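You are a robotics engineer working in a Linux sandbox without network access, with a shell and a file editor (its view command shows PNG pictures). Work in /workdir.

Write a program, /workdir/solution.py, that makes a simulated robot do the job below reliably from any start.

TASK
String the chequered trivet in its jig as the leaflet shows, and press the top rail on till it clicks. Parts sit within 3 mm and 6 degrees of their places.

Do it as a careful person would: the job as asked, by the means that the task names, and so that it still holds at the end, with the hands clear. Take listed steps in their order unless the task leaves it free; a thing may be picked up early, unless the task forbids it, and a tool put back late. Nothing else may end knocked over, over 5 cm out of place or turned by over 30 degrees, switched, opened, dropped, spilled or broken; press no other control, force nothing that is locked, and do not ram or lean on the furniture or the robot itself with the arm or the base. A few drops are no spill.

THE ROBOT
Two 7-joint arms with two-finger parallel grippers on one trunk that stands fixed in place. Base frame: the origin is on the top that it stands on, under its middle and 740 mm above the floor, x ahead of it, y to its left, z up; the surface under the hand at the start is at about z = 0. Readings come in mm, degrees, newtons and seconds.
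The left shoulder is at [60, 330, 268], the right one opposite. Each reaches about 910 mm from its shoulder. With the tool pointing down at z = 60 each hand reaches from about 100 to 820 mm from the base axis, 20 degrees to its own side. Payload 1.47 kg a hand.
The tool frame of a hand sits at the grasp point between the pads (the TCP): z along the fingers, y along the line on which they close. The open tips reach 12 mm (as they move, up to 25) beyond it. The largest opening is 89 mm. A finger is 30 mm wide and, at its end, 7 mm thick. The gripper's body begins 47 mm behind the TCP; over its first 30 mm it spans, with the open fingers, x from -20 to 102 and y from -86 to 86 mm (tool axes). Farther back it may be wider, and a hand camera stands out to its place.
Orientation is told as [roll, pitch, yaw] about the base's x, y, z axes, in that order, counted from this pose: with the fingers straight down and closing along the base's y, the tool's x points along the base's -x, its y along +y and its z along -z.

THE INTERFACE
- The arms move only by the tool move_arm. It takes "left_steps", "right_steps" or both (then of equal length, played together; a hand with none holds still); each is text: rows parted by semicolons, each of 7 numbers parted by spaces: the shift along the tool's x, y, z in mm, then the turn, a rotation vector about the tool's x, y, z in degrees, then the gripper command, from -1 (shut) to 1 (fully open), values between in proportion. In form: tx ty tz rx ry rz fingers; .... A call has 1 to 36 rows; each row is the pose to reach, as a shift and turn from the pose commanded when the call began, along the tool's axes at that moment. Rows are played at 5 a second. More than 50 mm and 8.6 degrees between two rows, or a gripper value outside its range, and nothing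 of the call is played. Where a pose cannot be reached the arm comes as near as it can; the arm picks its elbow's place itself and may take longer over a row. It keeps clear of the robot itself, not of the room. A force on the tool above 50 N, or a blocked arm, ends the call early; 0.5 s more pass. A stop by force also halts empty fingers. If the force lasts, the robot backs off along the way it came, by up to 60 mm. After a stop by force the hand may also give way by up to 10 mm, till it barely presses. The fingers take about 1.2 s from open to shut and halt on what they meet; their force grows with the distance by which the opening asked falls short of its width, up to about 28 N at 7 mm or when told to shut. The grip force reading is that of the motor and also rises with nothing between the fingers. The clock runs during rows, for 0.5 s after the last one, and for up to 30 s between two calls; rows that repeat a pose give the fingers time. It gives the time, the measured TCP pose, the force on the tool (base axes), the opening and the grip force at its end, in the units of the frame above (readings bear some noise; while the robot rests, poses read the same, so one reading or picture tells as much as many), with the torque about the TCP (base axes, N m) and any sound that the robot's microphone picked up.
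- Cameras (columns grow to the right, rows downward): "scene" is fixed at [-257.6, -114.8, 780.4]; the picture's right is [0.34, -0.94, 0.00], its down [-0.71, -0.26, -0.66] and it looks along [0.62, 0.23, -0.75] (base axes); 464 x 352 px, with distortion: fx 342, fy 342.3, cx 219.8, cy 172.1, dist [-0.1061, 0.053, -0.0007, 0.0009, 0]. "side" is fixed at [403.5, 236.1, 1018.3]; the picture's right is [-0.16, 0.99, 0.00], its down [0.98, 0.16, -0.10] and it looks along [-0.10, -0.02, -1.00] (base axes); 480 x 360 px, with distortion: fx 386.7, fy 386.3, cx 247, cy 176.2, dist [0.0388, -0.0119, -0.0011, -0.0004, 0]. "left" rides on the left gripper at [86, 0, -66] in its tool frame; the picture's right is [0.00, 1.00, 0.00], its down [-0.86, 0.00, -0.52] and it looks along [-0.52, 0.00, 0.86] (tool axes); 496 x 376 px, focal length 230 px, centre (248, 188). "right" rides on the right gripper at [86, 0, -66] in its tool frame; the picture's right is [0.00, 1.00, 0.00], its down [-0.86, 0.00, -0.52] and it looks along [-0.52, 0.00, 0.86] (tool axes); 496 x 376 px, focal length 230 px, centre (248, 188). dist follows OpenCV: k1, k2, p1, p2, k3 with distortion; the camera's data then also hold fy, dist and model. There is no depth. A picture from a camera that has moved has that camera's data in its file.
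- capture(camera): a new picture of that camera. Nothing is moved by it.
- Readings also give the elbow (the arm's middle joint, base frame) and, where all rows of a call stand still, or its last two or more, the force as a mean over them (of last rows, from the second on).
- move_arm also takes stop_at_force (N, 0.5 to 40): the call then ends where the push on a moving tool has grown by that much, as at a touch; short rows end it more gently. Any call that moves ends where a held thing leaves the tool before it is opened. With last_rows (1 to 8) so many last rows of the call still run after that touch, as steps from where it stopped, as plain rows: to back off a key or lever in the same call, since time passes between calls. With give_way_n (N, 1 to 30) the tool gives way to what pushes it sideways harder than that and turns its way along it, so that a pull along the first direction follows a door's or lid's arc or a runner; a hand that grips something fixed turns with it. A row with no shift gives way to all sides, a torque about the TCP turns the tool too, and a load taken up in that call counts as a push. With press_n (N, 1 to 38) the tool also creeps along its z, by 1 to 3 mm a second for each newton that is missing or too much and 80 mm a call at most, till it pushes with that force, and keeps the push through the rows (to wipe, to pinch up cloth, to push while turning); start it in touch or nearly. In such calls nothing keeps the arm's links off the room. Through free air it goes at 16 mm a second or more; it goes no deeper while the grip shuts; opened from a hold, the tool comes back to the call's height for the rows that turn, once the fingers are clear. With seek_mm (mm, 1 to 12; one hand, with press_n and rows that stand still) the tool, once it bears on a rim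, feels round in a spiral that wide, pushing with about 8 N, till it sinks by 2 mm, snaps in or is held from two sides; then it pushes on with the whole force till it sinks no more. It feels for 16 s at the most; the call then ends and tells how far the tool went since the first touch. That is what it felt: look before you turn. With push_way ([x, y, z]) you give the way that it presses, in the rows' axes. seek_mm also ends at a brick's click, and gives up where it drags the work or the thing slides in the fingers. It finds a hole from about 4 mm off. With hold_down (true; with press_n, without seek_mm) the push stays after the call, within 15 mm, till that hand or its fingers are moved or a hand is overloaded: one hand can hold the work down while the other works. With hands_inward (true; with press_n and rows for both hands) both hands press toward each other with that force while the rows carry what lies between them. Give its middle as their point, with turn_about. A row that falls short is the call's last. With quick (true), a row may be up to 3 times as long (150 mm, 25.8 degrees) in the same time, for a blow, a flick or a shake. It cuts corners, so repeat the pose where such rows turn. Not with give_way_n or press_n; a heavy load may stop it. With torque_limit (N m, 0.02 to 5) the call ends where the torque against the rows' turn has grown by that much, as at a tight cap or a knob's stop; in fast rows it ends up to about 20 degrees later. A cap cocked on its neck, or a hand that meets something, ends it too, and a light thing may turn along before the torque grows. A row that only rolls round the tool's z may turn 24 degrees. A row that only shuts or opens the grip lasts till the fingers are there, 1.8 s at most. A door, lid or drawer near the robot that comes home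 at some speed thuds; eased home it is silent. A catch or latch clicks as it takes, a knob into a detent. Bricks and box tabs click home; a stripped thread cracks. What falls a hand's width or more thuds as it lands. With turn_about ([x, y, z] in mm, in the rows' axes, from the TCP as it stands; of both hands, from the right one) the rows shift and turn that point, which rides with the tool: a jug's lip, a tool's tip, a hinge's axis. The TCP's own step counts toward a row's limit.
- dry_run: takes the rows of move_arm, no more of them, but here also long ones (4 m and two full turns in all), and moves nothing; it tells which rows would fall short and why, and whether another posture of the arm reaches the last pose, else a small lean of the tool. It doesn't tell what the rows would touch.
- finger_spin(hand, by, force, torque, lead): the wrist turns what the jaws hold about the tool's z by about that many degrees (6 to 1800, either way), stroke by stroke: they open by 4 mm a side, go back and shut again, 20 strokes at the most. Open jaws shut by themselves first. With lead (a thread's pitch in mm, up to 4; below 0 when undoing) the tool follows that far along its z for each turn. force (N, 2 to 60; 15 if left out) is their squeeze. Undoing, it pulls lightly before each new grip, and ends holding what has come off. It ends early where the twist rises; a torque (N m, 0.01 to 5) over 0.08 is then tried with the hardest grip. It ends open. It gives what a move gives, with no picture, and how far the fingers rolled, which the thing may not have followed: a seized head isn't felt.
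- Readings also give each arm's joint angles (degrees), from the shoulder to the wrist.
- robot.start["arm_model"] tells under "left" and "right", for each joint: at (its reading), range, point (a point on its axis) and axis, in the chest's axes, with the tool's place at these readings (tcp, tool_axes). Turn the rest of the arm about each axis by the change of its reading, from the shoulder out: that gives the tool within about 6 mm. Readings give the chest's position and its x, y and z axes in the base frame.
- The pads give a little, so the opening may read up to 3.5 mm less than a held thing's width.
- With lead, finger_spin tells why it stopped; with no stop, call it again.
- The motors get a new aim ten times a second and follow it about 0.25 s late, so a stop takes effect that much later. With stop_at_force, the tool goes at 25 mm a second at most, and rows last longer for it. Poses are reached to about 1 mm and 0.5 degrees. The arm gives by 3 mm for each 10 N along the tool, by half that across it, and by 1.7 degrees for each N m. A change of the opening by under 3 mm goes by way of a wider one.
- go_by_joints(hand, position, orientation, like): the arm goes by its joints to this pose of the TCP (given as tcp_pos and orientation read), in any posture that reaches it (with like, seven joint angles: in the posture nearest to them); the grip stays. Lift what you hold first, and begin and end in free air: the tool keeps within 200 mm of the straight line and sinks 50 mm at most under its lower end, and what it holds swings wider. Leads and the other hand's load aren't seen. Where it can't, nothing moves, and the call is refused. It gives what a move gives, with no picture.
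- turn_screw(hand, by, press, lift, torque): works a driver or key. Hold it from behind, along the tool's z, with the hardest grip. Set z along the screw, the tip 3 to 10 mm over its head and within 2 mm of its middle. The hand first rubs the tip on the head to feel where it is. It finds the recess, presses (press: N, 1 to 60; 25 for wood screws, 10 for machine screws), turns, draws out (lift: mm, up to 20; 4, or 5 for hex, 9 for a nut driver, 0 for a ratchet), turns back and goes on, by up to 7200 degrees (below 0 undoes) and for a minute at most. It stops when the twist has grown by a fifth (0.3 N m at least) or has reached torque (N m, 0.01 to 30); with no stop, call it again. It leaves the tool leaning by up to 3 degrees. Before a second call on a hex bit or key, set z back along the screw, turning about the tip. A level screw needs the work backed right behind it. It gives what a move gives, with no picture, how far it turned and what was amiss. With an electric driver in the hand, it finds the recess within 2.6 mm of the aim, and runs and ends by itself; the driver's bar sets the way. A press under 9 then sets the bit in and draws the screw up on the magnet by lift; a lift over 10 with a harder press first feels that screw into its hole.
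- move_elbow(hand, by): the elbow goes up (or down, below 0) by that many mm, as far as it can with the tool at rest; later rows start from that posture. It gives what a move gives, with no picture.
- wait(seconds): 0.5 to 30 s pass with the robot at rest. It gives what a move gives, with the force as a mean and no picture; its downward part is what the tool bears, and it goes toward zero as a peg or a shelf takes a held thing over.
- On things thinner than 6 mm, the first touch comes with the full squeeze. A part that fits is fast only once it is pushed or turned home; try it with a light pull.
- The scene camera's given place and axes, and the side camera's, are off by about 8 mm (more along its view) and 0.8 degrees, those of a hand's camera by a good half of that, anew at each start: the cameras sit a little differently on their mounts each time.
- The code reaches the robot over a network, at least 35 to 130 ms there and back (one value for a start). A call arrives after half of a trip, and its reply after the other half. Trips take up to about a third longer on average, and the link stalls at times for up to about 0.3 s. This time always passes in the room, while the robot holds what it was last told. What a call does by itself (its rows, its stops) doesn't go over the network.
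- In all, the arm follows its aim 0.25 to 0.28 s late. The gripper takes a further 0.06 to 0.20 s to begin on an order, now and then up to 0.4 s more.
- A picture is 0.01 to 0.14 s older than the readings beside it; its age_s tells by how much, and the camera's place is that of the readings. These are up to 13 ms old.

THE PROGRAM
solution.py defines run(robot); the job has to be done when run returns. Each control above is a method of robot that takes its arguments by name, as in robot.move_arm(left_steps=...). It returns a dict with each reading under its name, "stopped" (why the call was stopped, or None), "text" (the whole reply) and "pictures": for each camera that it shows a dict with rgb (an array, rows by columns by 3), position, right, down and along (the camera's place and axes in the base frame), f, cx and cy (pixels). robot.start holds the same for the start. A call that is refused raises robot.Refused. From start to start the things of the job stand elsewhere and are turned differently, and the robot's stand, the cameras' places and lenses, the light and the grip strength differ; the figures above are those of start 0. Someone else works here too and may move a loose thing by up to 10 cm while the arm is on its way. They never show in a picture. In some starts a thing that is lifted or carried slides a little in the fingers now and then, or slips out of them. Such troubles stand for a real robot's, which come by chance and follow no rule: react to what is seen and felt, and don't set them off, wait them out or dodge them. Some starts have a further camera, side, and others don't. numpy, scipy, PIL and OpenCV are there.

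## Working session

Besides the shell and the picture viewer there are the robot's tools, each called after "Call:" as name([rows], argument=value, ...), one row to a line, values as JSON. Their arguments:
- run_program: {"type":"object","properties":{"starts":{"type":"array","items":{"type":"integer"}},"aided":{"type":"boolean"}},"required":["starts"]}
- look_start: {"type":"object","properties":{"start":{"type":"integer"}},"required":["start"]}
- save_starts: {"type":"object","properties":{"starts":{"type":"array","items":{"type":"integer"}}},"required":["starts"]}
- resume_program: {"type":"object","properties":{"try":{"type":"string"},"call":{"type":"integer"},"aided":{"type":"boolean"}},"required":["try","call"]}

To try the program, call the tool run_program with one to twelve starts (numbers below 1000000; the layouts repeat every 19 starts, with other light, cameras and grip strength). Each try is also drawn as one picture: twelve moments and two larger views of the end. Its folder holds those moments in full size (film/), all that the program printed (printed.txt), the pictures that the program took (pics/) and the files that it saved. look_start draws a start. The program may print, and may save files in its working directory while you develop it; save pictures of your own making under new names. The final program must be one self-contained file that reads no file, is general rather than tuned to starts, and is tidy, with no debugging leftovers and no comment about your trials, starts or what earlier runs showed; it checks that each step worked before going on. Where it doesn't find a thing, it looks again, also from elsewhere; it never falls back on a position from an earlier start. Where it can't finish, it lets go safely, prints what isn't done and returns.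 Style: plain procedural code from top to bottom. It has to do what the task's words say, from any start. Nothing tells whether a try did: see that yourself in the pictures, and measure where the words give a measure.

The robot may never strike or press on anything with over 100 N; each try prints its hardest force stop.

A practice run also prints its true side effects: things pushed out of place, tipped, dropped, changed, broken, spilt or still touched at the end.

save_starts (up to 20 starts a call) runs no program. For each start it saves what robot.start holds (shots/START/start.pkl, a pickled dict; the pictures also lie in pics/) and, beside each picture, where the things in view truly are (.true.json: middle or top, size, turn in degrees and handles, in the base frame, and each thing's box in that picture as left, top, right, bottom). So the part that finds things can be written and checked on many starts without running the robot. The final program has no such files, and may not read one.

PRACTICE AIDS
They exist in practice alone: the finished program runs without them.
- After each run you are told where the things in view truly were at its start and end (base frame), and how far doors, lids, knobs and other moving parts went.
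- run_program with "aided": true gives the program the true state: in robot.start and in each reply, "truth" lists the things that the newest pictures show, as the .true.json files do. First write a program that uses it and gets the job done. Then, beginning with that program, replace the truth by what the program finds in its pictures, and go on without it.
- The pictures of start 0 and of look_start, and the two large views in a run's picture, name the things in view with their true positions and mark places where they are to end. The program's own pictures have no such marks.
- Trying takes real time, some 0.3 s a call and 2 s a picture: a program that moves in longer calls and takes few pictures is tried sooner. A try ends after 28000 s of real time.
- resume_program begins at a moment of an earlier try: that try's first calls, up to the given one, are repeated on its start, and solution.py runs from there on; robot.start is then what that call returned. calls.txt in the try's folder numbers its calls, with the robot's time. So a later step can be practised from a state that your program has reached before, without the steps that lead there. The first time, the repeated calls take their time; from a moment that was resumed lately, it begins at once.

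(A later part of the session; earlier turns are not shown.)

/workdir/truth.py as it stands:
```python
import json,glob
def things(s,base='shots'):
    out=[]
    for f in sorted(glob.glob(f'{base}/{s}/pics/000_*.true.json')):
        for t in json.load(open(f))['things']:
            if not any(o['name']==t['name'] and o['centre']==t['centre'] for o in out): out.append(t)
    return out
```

View /workdir/v/lay.png

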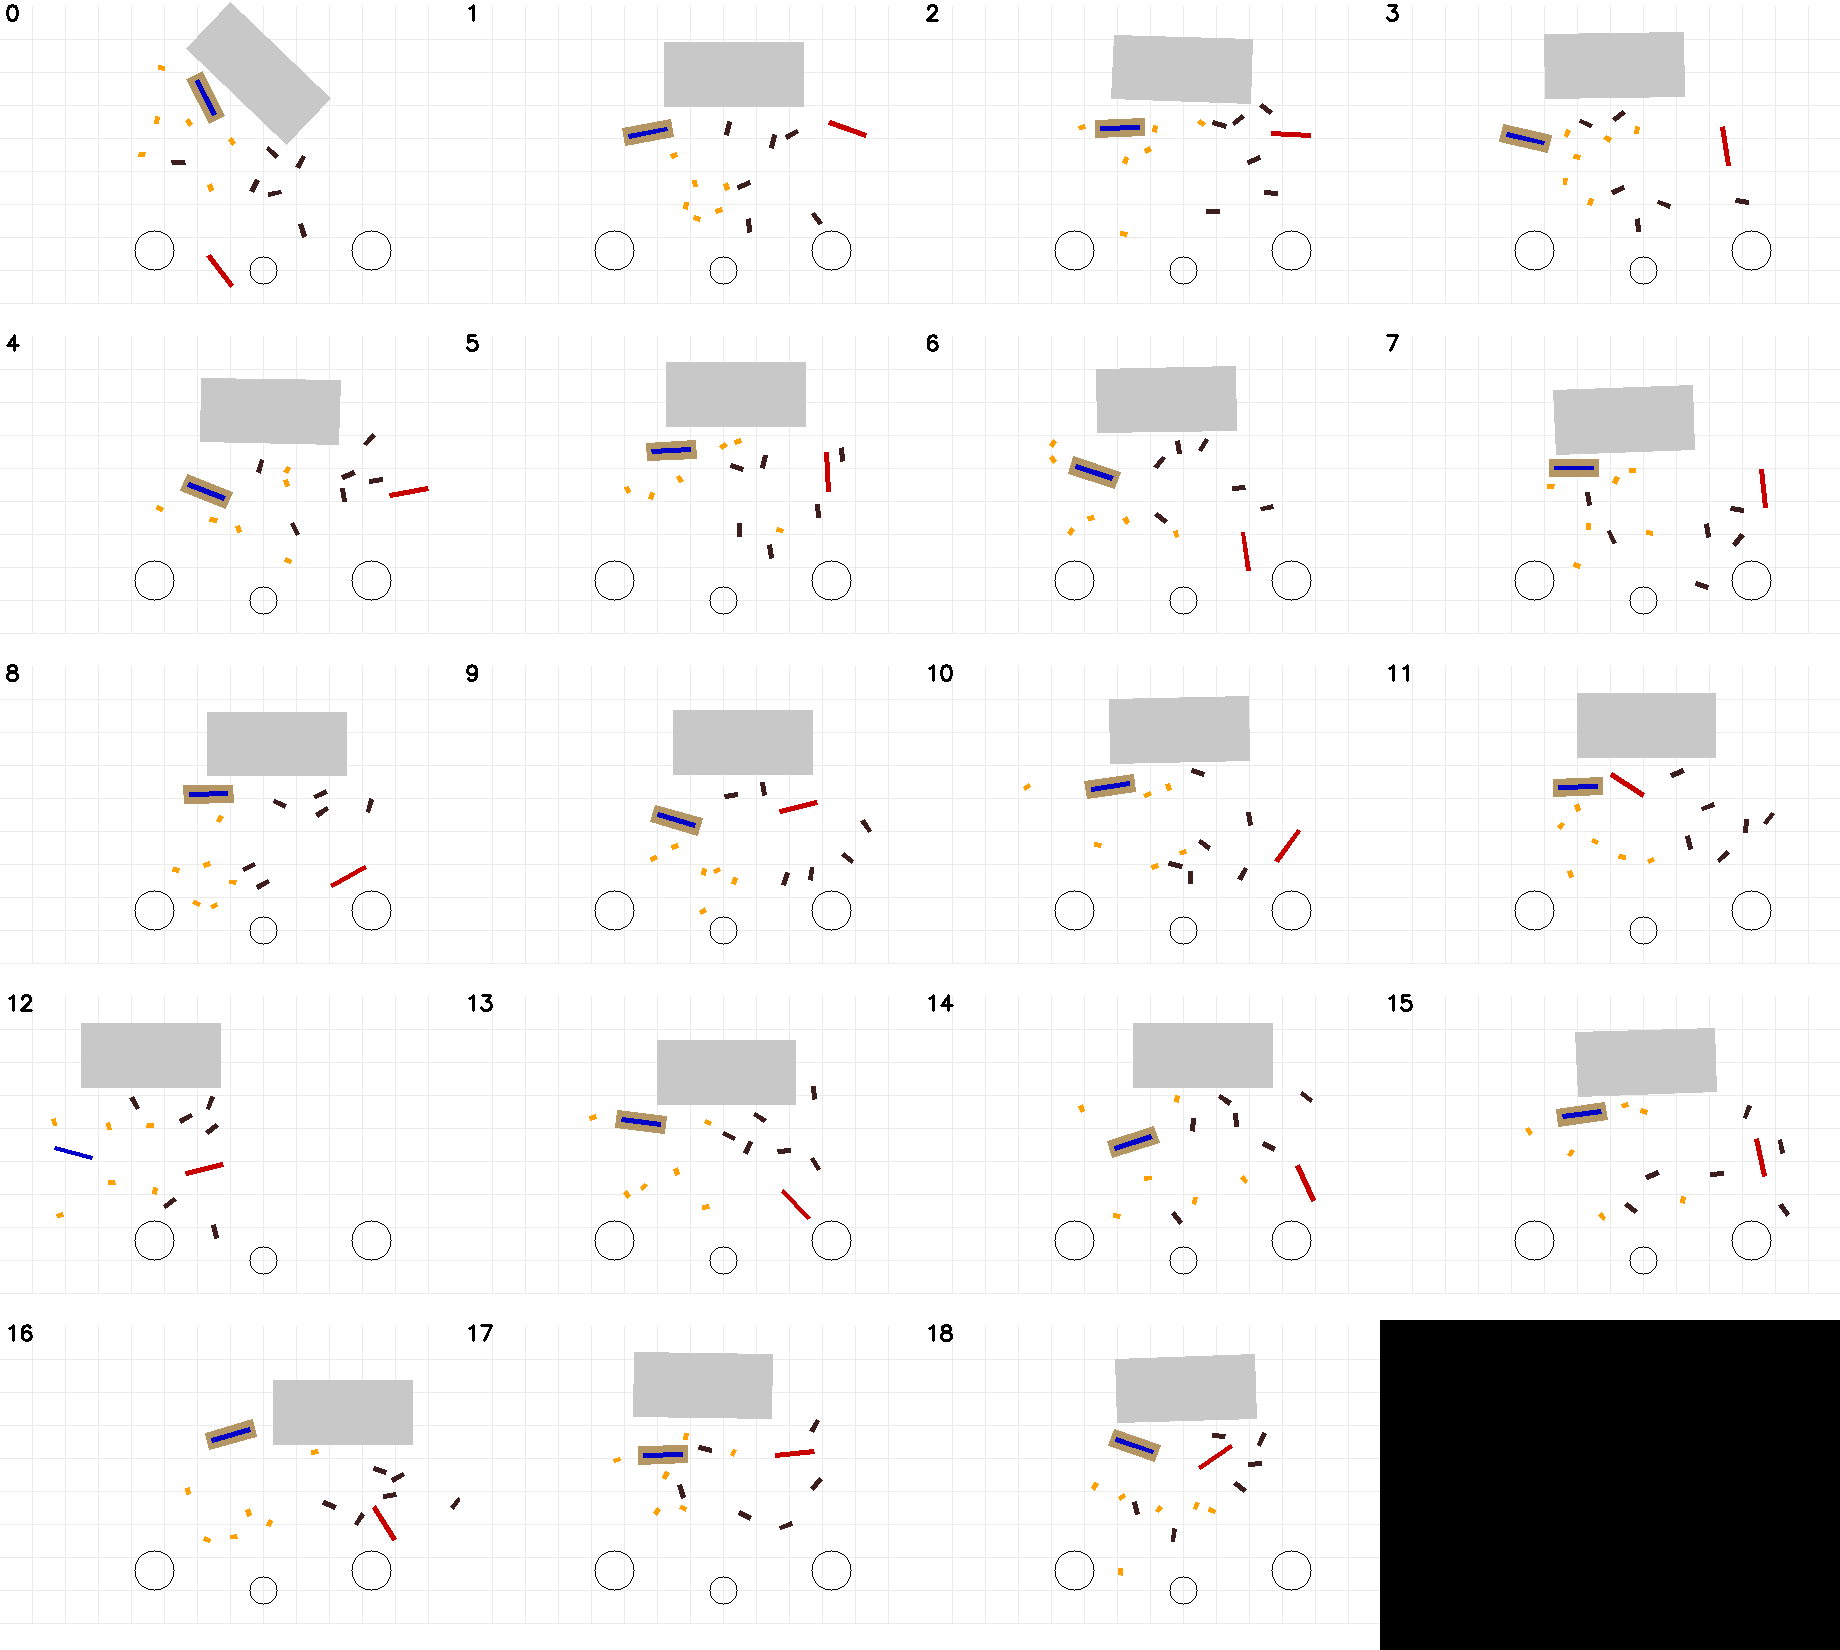

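```bash
cd /workdir && ls runs/009_start17/pics | head -60; python dev/mont.py start0/pics/000_scene.png start0/pics/000_side.png shots/17/pics/000_scene.png shots/12/pics/000_scene.png -o v/a.png -s 1.5 -c 2; cat plot_lay.py
```

```text
000_left.json
000_left.png
000_right.json
000_right.png
000_scene.json
000_scene.png
000_side.json
000_side.png
003_right.json
003_right.png
006_right.json
006_right.png
008_right.json
008_right.png
011_right.json
011_right.png
015_left.json
015_left.png
017_left.json
017_left.png
020_left.json
020_left.png
022_left.json
022_left.png
026_left.json
026_left.png
032_left.json
032_left.png
040_left.json
040_left.png
046_left.json
046_left.png
054_left.json
054_left.png
060_left.json
060_left.png
067_left.json
067_left.png
073_left.json
073_left.png
081_left.json
081_left.png
087_left.json
087_left.png
094_left.json
094_left.png
099_left.json
099_left.png
106_left.json
106_left.png
112_left.json
112_left.png
122_right.json
122_right.png
128_right.json
128_right.png
135_right.json
135_right.png
141_right.json
141_right.png
from truth import *
import cv2,numpy as np,pickle
def draw(s):
    sc=0.33
    im=np.full((330,460,3),255,np.uint8)
    P=lambda x,y:(int(230+ (-y+100)*sc),int(270-x*sc))
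    def rect(c,sz,yaw,col):
        a=np.radians(yaw);u=np.array([np.cos(a),np.sin(a)]);v=np.array([-u[1],u[0]])
        pts=[np.array(c[:2])+i*u*sz[0]/2+j*v*sz[1]/2 for i,j in[(1,1),(1,-1),(-1,-1),(-1,1)]]
        cv2.fillPoly(im,[np.array([P(*p) for p in pts])],col)
    for x in range(-100,800,100): cv2.line(im,P(x,-600),P(x,800),(235,235,235))
    for y in range(-600,900,100): cv2.line(im,P(-100,y),P(800,y),(235,235,235))
    for y in(330,-330): cv2.circle(im,P(60,y),int(63*sc),(0,0,0))
    cv2.circle(im,P(0,0),int(45*sc),(0,0,0))
    T=things(s)
    for t in sorted(T,key=lambda t:-t['size'][0]):
        col={'large pale block':(0,160,255),'large dark block':(30,30,60),'top rail':(0,0,200),'rod rail':(200,0,0),'rail holder':(100,150,180),'trivet leaflet':(200,200,200)}.get(t['name'],(0,200,0))
        rect(t['centre'],t['size'],t['yaw'],col)
    cv2.putText(im,str(s),(5,20),0,.7,(0,0,0),2)
    return im
ims=[draw(s) for s in range(19)]+[np.zeros((330,460,3),np.uint8)]
cv2.imwrite('v/lay.png',np.vstack([np.hstack(ims[i:i+4]) for i in range(0,20,4)]))
```

View /workdir/v/a.png

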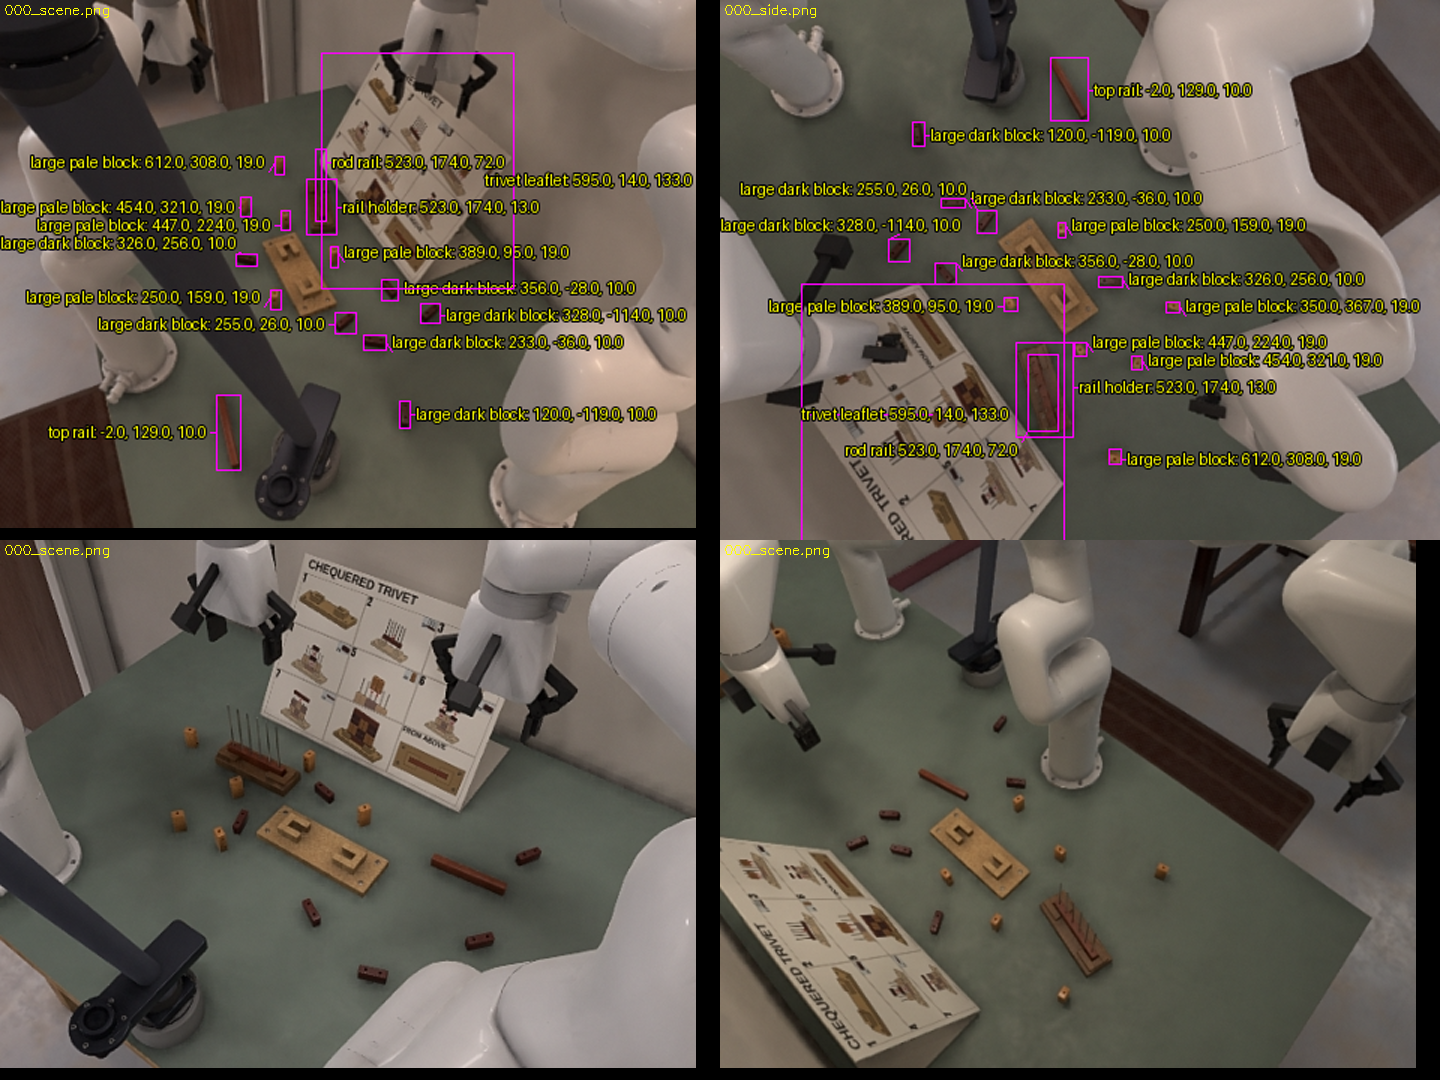

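```bash
cd /workdir && python dev/mont.py $(for s in 19 1 2 3 4 5 6 7 8 9 10 11 12 13 14 15 16 17 18 31; do echo shots/$s/pics/000_scene.png; done) -o v/a.png -s 0.95 -c 4; python - <<'E'
import pickle,numpy as np
for s in list(range(23))+[26,31,1000,2001,3002]:
    st=pickle.load(open(f'shots/{s}/start.pkl','rb'))
    print(s,s%19,list(st['pictures']),st['left_tcp_pos'],st['left_orientation'],st['right_tcp_pos'],st['right_orientation'],np.round(st['pictures']['scene']['position']))
print(st.keys()); print(st['arm_model']); print({k:v for k,v in st['pictures']['scene'].items() if k!='rgb'})
E
```

```text
0 0 ['scene', 'right', 'left', 'side'] [471.9, 444.7, 284.2] [0.0, 0.0, 0.0] [462.0, -26.4, 351.4] [0.0, 0.0, 0.0] [-258. -115.  780.]
1 1 ['scene', 'right', 'left', 'side'] [358.3, 158.5, 353.8] [0.0, 0.0, 0.0] [465.4, -268.5, 245.7] [0.0, 0.0, 0.0] [-116.  331.  928.]
2 2 ['scene', 'right', 'left', 'side'] [434.2, 160.5, 265.3] [0.0, 0.0, 0.0] [409.2, -216.0, 324.9] [0.0, 0.0, 0.0] [-110. -462.  914.]
3 3 ['scene', 'right', 'left', 'side'] [410.1, 384.9, 285.5] [0.1, -0.1, 0.1] [463.0, 1.1, 353.0] [0.0, 0.0, 0.0] [ 362. -488.  835.]
4 4 ['scene', 'right', 'left', 'side'] [385.8, 67.9, 348.2] [0.0, 0.0, 0.0] [510.2, -343.3, 247.7] [0.0, 0.0, 0.0] [ 86. 671. 616.]
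5 5 ['scene', 'right', 'left', 'side'] [559.3, 337.8, 249.4] [0.0, 0.0, 0.1] [366.0, -139.1, 309.4] [0.0, 0.0, 0.0] [ 12. 551. 784.]
6 6 ['scene', 'right', 'left', 'side'] [460.8, 434.8, 319.2] [0.0, 0.0, 0.0] [455.7, -80.7, 255.1] [0.0, 0.0, 0.0] [218. 783. 718.]
7 7 ['scene', 'right', 'left', 'side'] [380.2, 93.5, 291.0] [0.0, 0.0, 0.1] [389.5, -249.7, 337.2] [0.0, 0.0, 0.0] [194. 615. 741.]
8 8 ['scene', 'right', 'left', 'side'] [411.1, 213.1, 253.1] [0.0, -0.1, 0.0] [451.0, -103.3, 268.6] [0.0, 0.0, 0.0] [-116.  442.  870.]
9 9 ['scene', 'right', 'left', 'side'] [387.5, 56.3, 299.0] [0.0, 0.0, 0.0] [388.6, -251.1, 288.6] [0.0, 0.0, 0.0] [-218.  294.  791.]
10 10 ['scene', 'right', 'left', 'side'] [403.5, 226.3, 308.2] [0.0, 0.0, 0.0] [436.0, -155.0, 292.2] [0.0, 0.0, 0.0] [ 233. -721.  691.]
11 11 ['scene', 'right', 'left', 'side'] [355.6, 164.2, 345.4] [0.0, 0.0, 0.0] [409.7, -215.3, 293.1] [0.0, -0.1, 0.0] [-120.  352.  796.]
12 12 ['scene', 'right', 'left', 'side'] [68.1, 730.3, 354.3] [0.0, 0.0, 0.0] [454.4, 87.9, 276.2] [0.0, 0.0, 0.0] [569. 759. 901.]
13 13 ['scene', 'right', 'left', 'side'] [410.9, 212.6, 297.3] [0.0, 0.0, 0.1] [387.5, -56.6, 295.6] [0.0, 0.0, 0.0] [ 411. -589.  815.]
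14 14 ['scene', 'right', 'left', 'side'] [433.3, 162.9, 271.3] [0.0, 0.0, 0.0] [400.3, -232.4, 328.4] [0.0, 0.0, 0.0] [202. 754. 680.]
15 15 ['scene', 'right', 'left', 'side'] [362.8, 147.0, 351.4] [0.0, 0.0, 0.0] [424.3, -272.5, 349.1] [0.0, 0.0, 0.0] [-122.  352.  916.]
16 16 ['scene', 'right', 'left', 'side'] [462.6, 12.8, 351.7] [0.0, 0.0, 0.0] [465.2, -382.7, 289.4] [0.0, 0.0, 0.0] [ 296. -824.  818.]
17 17 ['scene', 'right', 'left', 'side'] [366.1, 139.0, 305.4] [0.0, 0.0, 0.0] [418.8, -197.1, 305.2] [0.0, -0.1, 0.0] [-196. -402.  824.]
18 18 ['scene', 'right', 'left', 'side'] [380.6, 92.6, 345.8] [0.0, 0.0, 0.1] [403.5, -226.7, 289.0] [0.0, -0.1, 0.0] [563. 589. 689.]
19 0 ['scene', 'right', 'left', 'side'] [466.3, 439.0, 270.8] [0.0, 0.0, 0.0] [533.0, -22.9, 307.3] [0.0, 0.0, 0.0] [-1016.  -323.   963.]
20 1 ['scene', 'right', 'left', 'side'] [370.6, 126.7, 331.5] [0.0, 0.0, 0.0] [353.5, -168.8, 349.1] [0.0, 0.0, 0.0] [ 328. -813.  697.]
21 2 ['scene', 'right', 'left', 'side'] [438.1, 148.6, 251.5] [0.0, 0.0, 0.0] [410.6, -213.3, 267.8] [0.0, 0.0, 0.0] [270. 720. 661.]
22 3 ['scene', 'right', 'left', 'side'] [391.2, 393.0, 352.6] [0.0, 0.0, 0.0] [518.2, -19.3, 287.6] [0.0, 0.0, 0.0] [ 562. -564.  688.]
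26 7 ['scene', 'right', 'left', 'side'] [447.1, 119.5, 269.5] [0.0, 0.0, 0.0] [336.0, -200.9, 355.0] [0.0, 0.0, 0.0] [ 500. -728.  615.]
31 12 ['scene', 'right', 'left', 'side'] [68.1, 730.6, 330.6] [0.0, 0.0, 0.0] [388.9, 45.9, 326.2] [0.0, 0.0, 0.0] [ -46. -263.  725.]
1000 12 ['scene', 'right', 'left', 'side'] [186.5, 710.0, 355.0] [0.0, 0.0, 0.0] [385.5, 69.4, 325.9] [0.0, 0.0, 0.0] [ 480. 1137. 1109.]
2001 6 ['scene', 'right', 'left', 'side'] [434.9, 413.0, 245.9] [0.0, 0.0, 0.0] [549.7, -37.8, 282.7] [0.0, 0.0, 0.0] [ 570. -791.  982.]
3002 0 ['scene', 'right', 'left', 'side'] [448.0, 350.0, 247.5] [0.0, 0.0, 0.0] [462.4, -21.7, 340.5] [0.0, 0.0, 0.0] [-378.  119.  741.]
dict_keys(['stopped', 'text', 'time_s', 'left_tcp_pos', 'left_orientation', 'left_wrist_force', 'left_wrist_torque', 'left_finger_gap', 'left_finger_force', 'left_joint angles', 'left_elbow', 'right_tcp_pos', 'right_orientation', 'right_wrist_force', 'right_wrist_torque', 'right_finger_gap', 'right_finger_force', 'right_joint angles', 'right_elbow', 'chest position', 'chest axes', 'pictures', 'arm_model'])
{'left': {'at': [80.42, -51.02, -62.78, 126.98, -44.0, 84.56, -145.1], 'range': [[-175.0, 175.0], [-116.0, 118.0], [-175.0, 175.0], [-3.0, 181.0], [-175.0, 175.0], [-95.0, 178.0], [-175.0, 175.0]], 'point': [[60.0, 330.0, 0.0], [60.0, 330.0, 0.0], [22.1, 554.6, 184.3], [70.6, 547.5, 203.0], [385.4, 393.6, 226.2], [385.4, 393.6, 226.2], [447.8, 350.1, 129.2]], 'axis': [[0.0, 0.0, -1.0], [0.986, 0.1665, 0.0], [0.1294, -0.7666, -0.629], [0.3579, 0.6277, -0.6913], [-0.8166, 0.5695, 0.0943], [0.5721, 0.8202, 0.0003], [-0.0005, 0.0, 1.0]], 'slides': [False, False, False, False, False, False, False], 'tcp': [447.9, 350.1, -20.6], 'tool_axes': [[-1.0, -0.0001, -0.0005], [-0.0001, 1.0, 0.0], [0.0005, 0.0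, -1.0]]}, 'right': {'at': [25.97, 5.82, 12.32, 91.67, -1.25, 82.64, -141.59], 'range': [[-175.0, 175.0], [-116.0, 118.0], [-175.0, 175.0], [-3.0, 181.0], [-175.0, 175.0], [-95.0, 178.0], [-175.0, 175.0]], 'point': [[60.0, -330.0, 0.0], [60.0, -330.0, 0.0], [86.7, -317.0, 291.5], [127.7, -284.6, 286.3], [402.7, -68.8, 319.3], [402.7, -68.8, 319.3], [462.3, -21.6, 222.3]], 'axis': [[0.0, 0.0, 1.0], [-0.438, 0.899, 0.0], [0.0911, 0.0444, 0.9949], [-0.6187, 0.7853, 0.0216], [0.7773, 0.616, -0.128], [-0.6211, 0.7838, 0.0], [0.0, 0.0001, -1.0]], 'slides': [False, False, False, False, False, False, False], 'tcp': [462.3, -21.6, 72.5], 'tool_axes': [[-1.0, 0.0002, 0.0], [0.0002, 1.0, 0.0001], [0.0, 0.0001, -1.0]]}}
{'position': array([-378.4,  119.3,  741.1]), 'right': array([-0.0054, -1.    ,  0.    ]), 'down': array([-0.6976,  0.0038, -0.7164]), 'along': array([ 0.7164, -0.0039, -0.6976]), 'f': 359.6, 'cx': 219.8, 'cy': 172.1, 'fy': 359.9, 'dist': array([-0.1061,  0.053 , -0.0007,  0.0009,  0.    ]), 'model': 'radial', 'age_s': 0.119}
```

View /workdir/v/a.png

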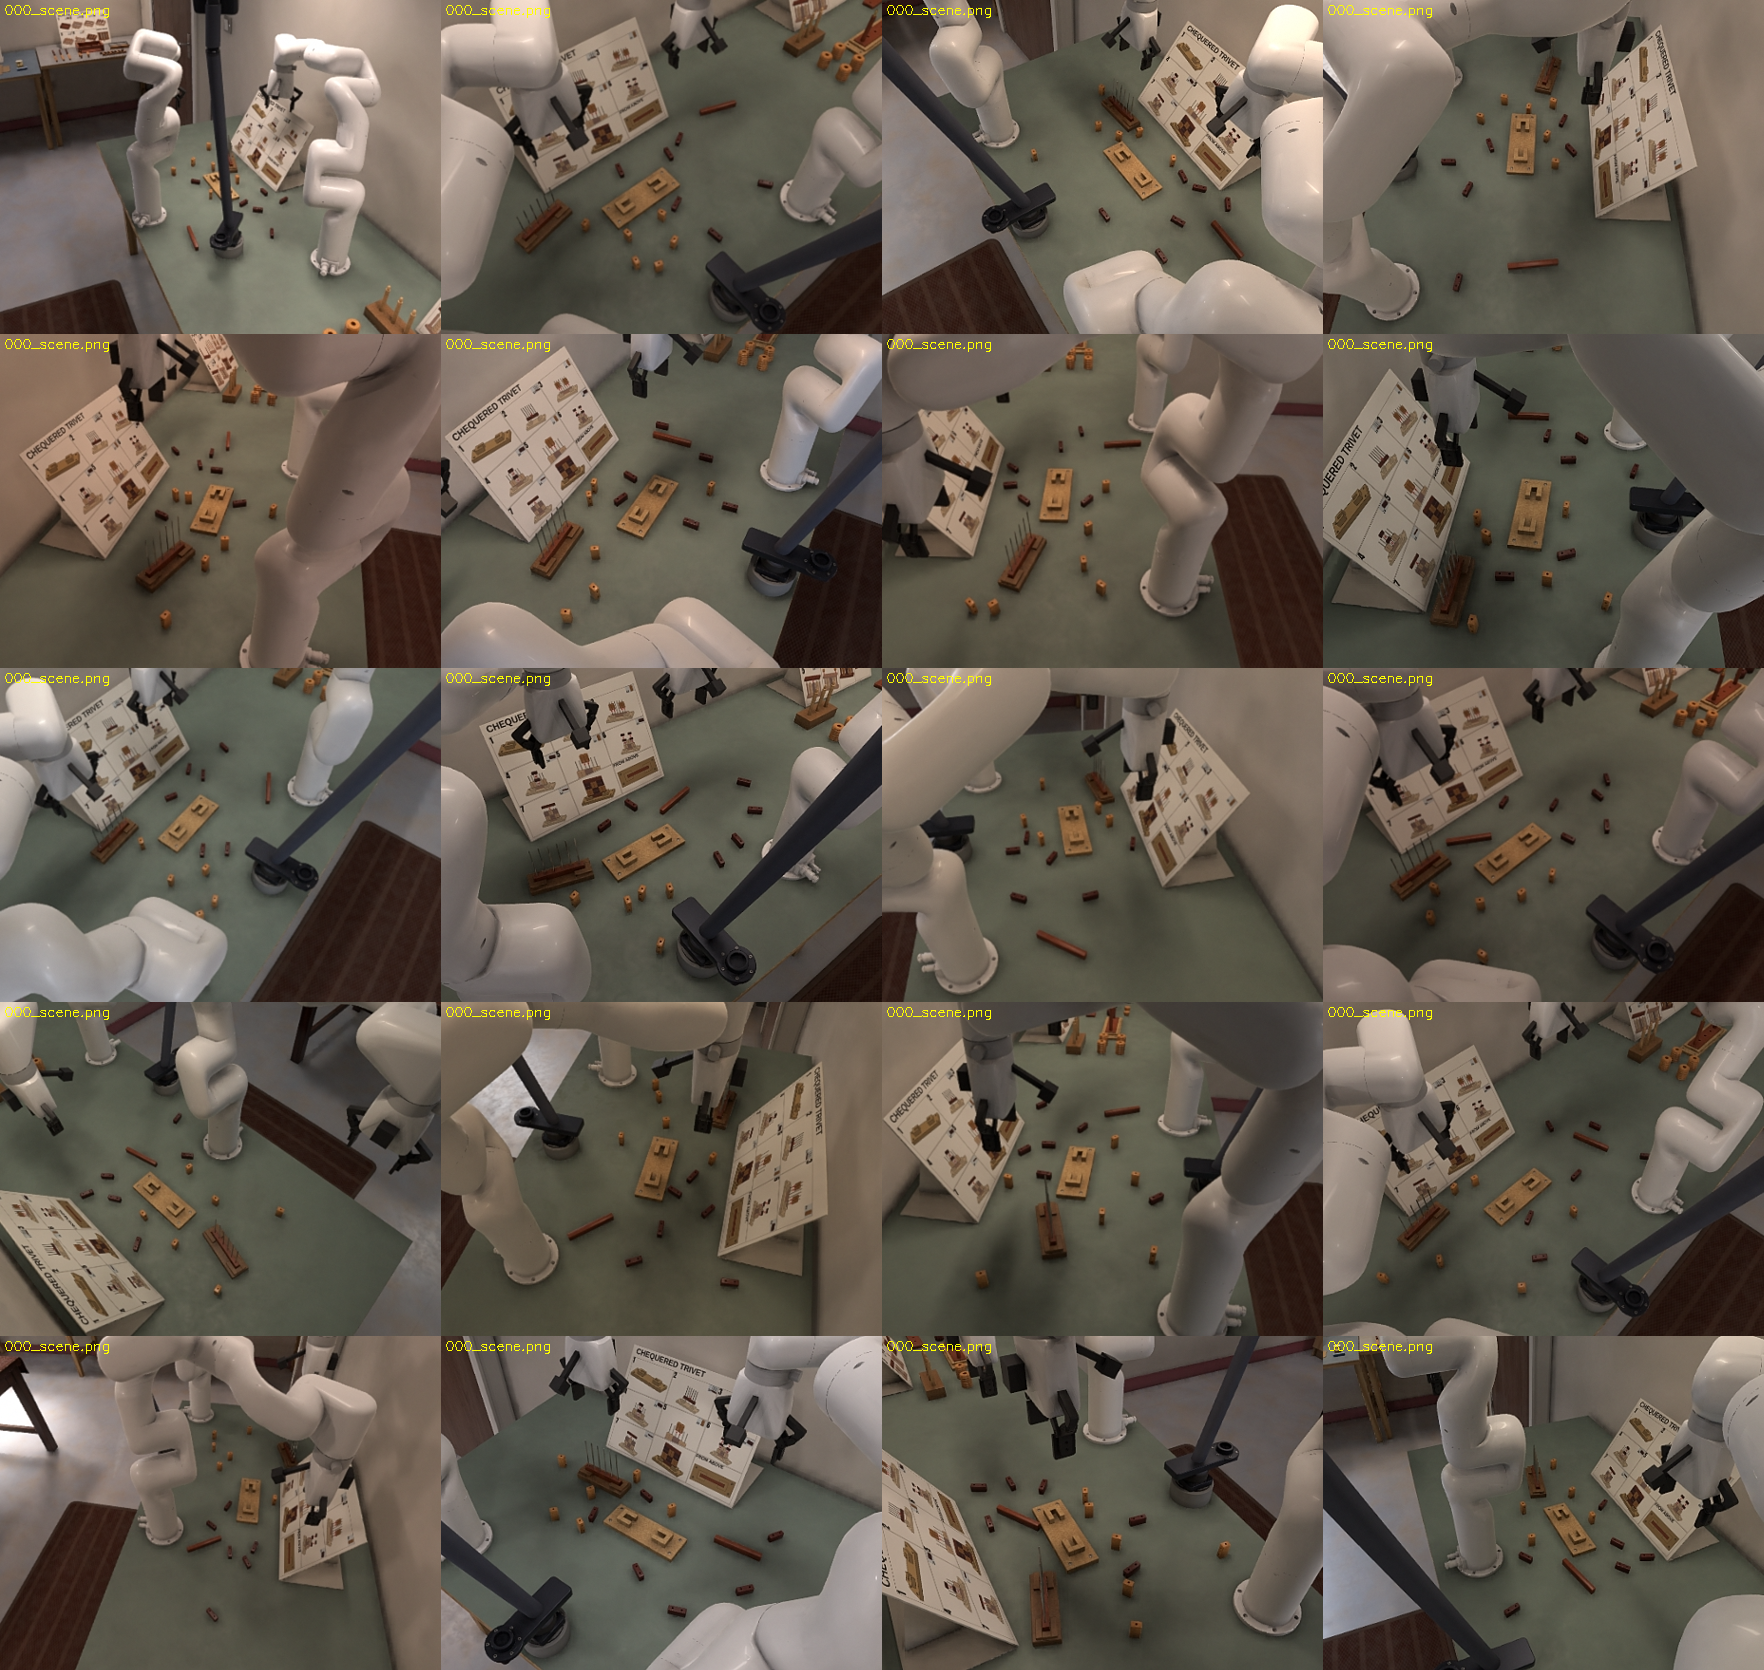

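```bash
cd /workdir && python dev/mont.py $(for n in 003_right 006_right 020_left 026_left 032_left 040_left 046_left 067_left 073_left 122_right 128_right 135_right; do echo runs/009_start17/pics/$n.png; done) -o v/a.png -s 1.2 -c 3
```

```text
(no output)
```

View /workdir/v/a.png

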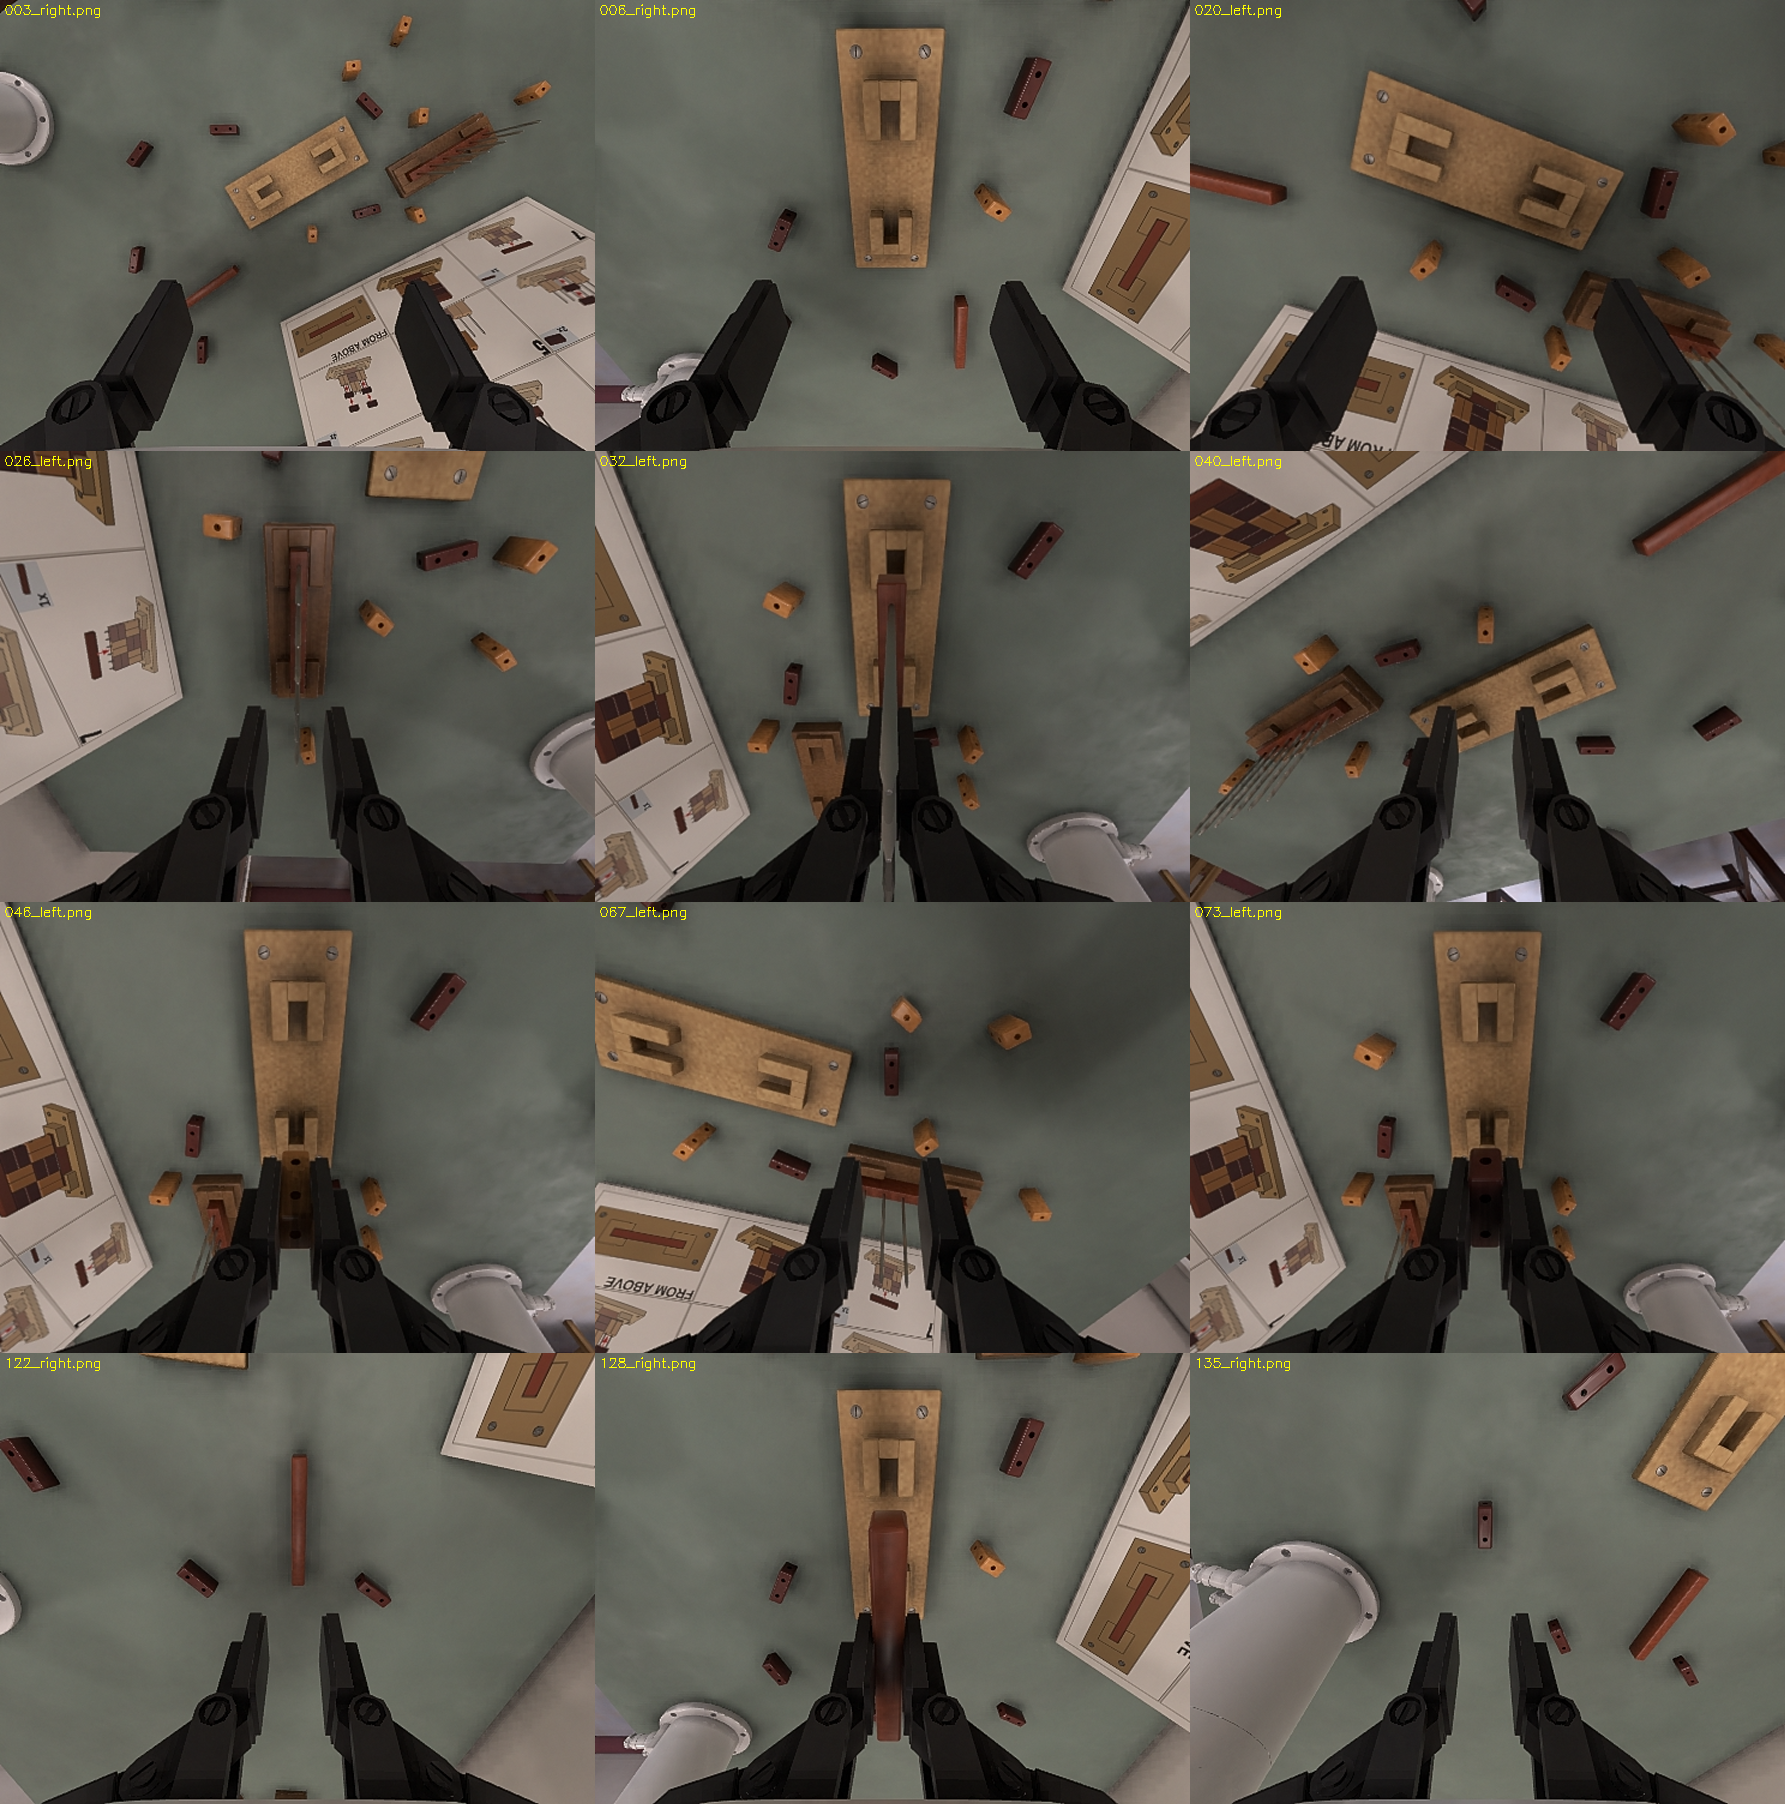

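```bash
cd /workdir && python - <<'E'
import pickle,numpy as np
L=pickle.load(open('runs/009_start17/log.pkl','rb'))
t,r=L[30]
print(t,{k:v for k,v in r.items() if k not in('truth','text','pictures')});print(r['text'][:1500])
for s in [74,93,112,131,150,169,188]:
    for t,r in pickle.load(open(f'runs/009_start{s}/log.pkl','rb')):
        if r.get('stopped'): print(s,t,{k:v for k,v in r.items() if k not in('truth','text','pictures') and not k.startswith(('left_','right_','chest'))})
L=pickle.load(open('runs/008_start36/log.pkl','rb'))
for t,r in L:
    if r.get('stopped'): print(t,r['stopped'],r['left_tcp_pos'],r['left_wrist_force'])
E
head -c 1500 runs/008_start36/calls.txt; ls runs/008_start36
```

```text
up {'stopped': None, 'time_s': 50.4, 'left_tcp_pos': [411.4, 180.3, 175.3], 'left_orientation': [-0.2, 0.0, 92.0], 'left_wrist_force': [-0.4, -0.2, 0.2], 'left_wrist_torque': [0.03, 0.0, 0.0], 'left_finger_gap': 24.1, 'left_finger_force': 0.0, 'left_joint angles': [32.8, -13.3, -9.4, 139.9, -2.8, 53.1, -62.6], 'left_elbow': [50.0, 346.0, 563.3], 'right_tcp_pos': [329.7, -400.1, 300.1], 'right_orientation': [0.0, 0.0, -60.1], 'right_wrist_force': [0.2, 0.4, 0.3], 'right_wrist_torque': [0.02, -0.01, 0.01], 'right_finger_gap': 88.7, 'right_finger_force': 0.0, 'right_joint angles': [59.8, -66.5, -41.8, 135.5, -38.6, 101.3, -88.5], 'right_elbow': [-36.1, -566.1, 419.5], "left joints allow a turn about the tool's z of": [120.0, -240.0], 'chest position': [-0.1, -0.1, 267.8], 'chest axes': [[1.0, 0.0, 0.0], [0.0, 1.0, 0.0], [0.0, 0.0, 1.0]]}
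time_s: 50.4
left_tcp_pos: [411.4, 180.3, 175.3]
left_orientation: [-0.2, 0.0, 92.0]
left_wrist_force: [-0.4, -0.2, 0.2]
left_wrist_torque: [0.03, 0.0, 0.0]
left_finger_gap: 24.1
left_finger_force: 0.0
left_joint angles: [32.8, -13.3, -9.4, 139.9, -2.8, 53.1, -62.6]
left_elbow: [50.0, 346.0, 563.3]
right_tcp_pos: [329.7, -400.1, 300.1]
right_orientation: [0.0, 0.0, -60.1]
right_wrist_force: [0.2, 0.4, 0.3]
right_wrist_torque: [0.02, -0.01, 0.01]
right_finger_gap: 88.7
right_finger_force: 0.0
right_joint angles: [59.8, -66.5, -41.8, 135.5, -38.6, 101.3, -88.5]
right_elbow: [-36.1, -566.1, 419.5]
left joints allow a turn about the tool's z of: [120.0, -240.0]
chest position: [-0.1, -0.1, 267.8]
chest axes: [[1.0, 0.0, 0.0], [0.0, 1.0, 0.0], [0.0, 0.0, 1.0]]
150 back {'stopped': 'stopped in row 8 (right hand): the held thing left the tool; the commanded pose is now the measured one', 'time_s': 193.1, "right joints allow a turn about the tool's z of": [280.0, -110.0], 'heard': 'thud', 'stopped in row 8 (right hand)': 'the held thing left the tool; the commanded pose is now the measured one'}
thread stopped in row 15 (left hand): the force on the tool changed by as much as was asked; the commanded pose now lies on the row's line, as far along as the tool got [331.6, -40.0, 95.1] [-0.1, 0.4, 1.1]
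1 1.8 s move_arm
2 4.8 s move_arm
3 6.5 s move_arm
4 7.9 s move_arm
5 8.0 s capture
6 9.6 s move_arm
7 9.6 s capture
8 11.6 s move_arm
9 11.7 s capture
10 12.9 s move_arm
11 14.8 s move_arm
12 16.0 s move_arm
13 17.4 s move_arm
14 17.5 s capture
15 19.7 s move_arm
16 21.4 s move_arm
17 22.8 s move_arm
18 22.9 s capture
19 24.6 s move_arm
20 24.7 s capture
21 26.9 s move_arm
22 27.7 s move_arm
23 27.7 s capture
24 31.3 s move_arm
25 31.4 s capture
26 32.9 s move_arm
27 35.0 s move_arm
28 35.1 s capture
29 36.8 s move_arm
30 38.8 s move_arm
31 40.1 s move_arm
32 40.2 s capture
33 42.0 s move_arm
34 42.1 s capture
35 43.8 s move_arm
36 44.5 s move_arm
37 44.6 s capture
38 48.4 s move_arm
39 48.5 s capture
40 49.7 s move_arm
41 51.1 s move_arm
42 51.1 s capture
43 53.7 s move_arm
44 55.5 s move_arm
45 56.9 s move_arm
46 56.9 s capture
47 58.7 s move_arm
48 58.8 s capture
49 61.6 s move_arm
50 62.7 s move_arm
51 62.8 s capture
52 67.2 s move_arm
53 67.2 s capture
54 68.2 s move_arm
55 69.6 s move_arm
56 69.6 s capture
57 72.6 s move_arm
58 73.6 s move_arm
59 73.7 s capture
calls.txt
film
film.png
log.pkl
pics
printed.txt
solution.py
```

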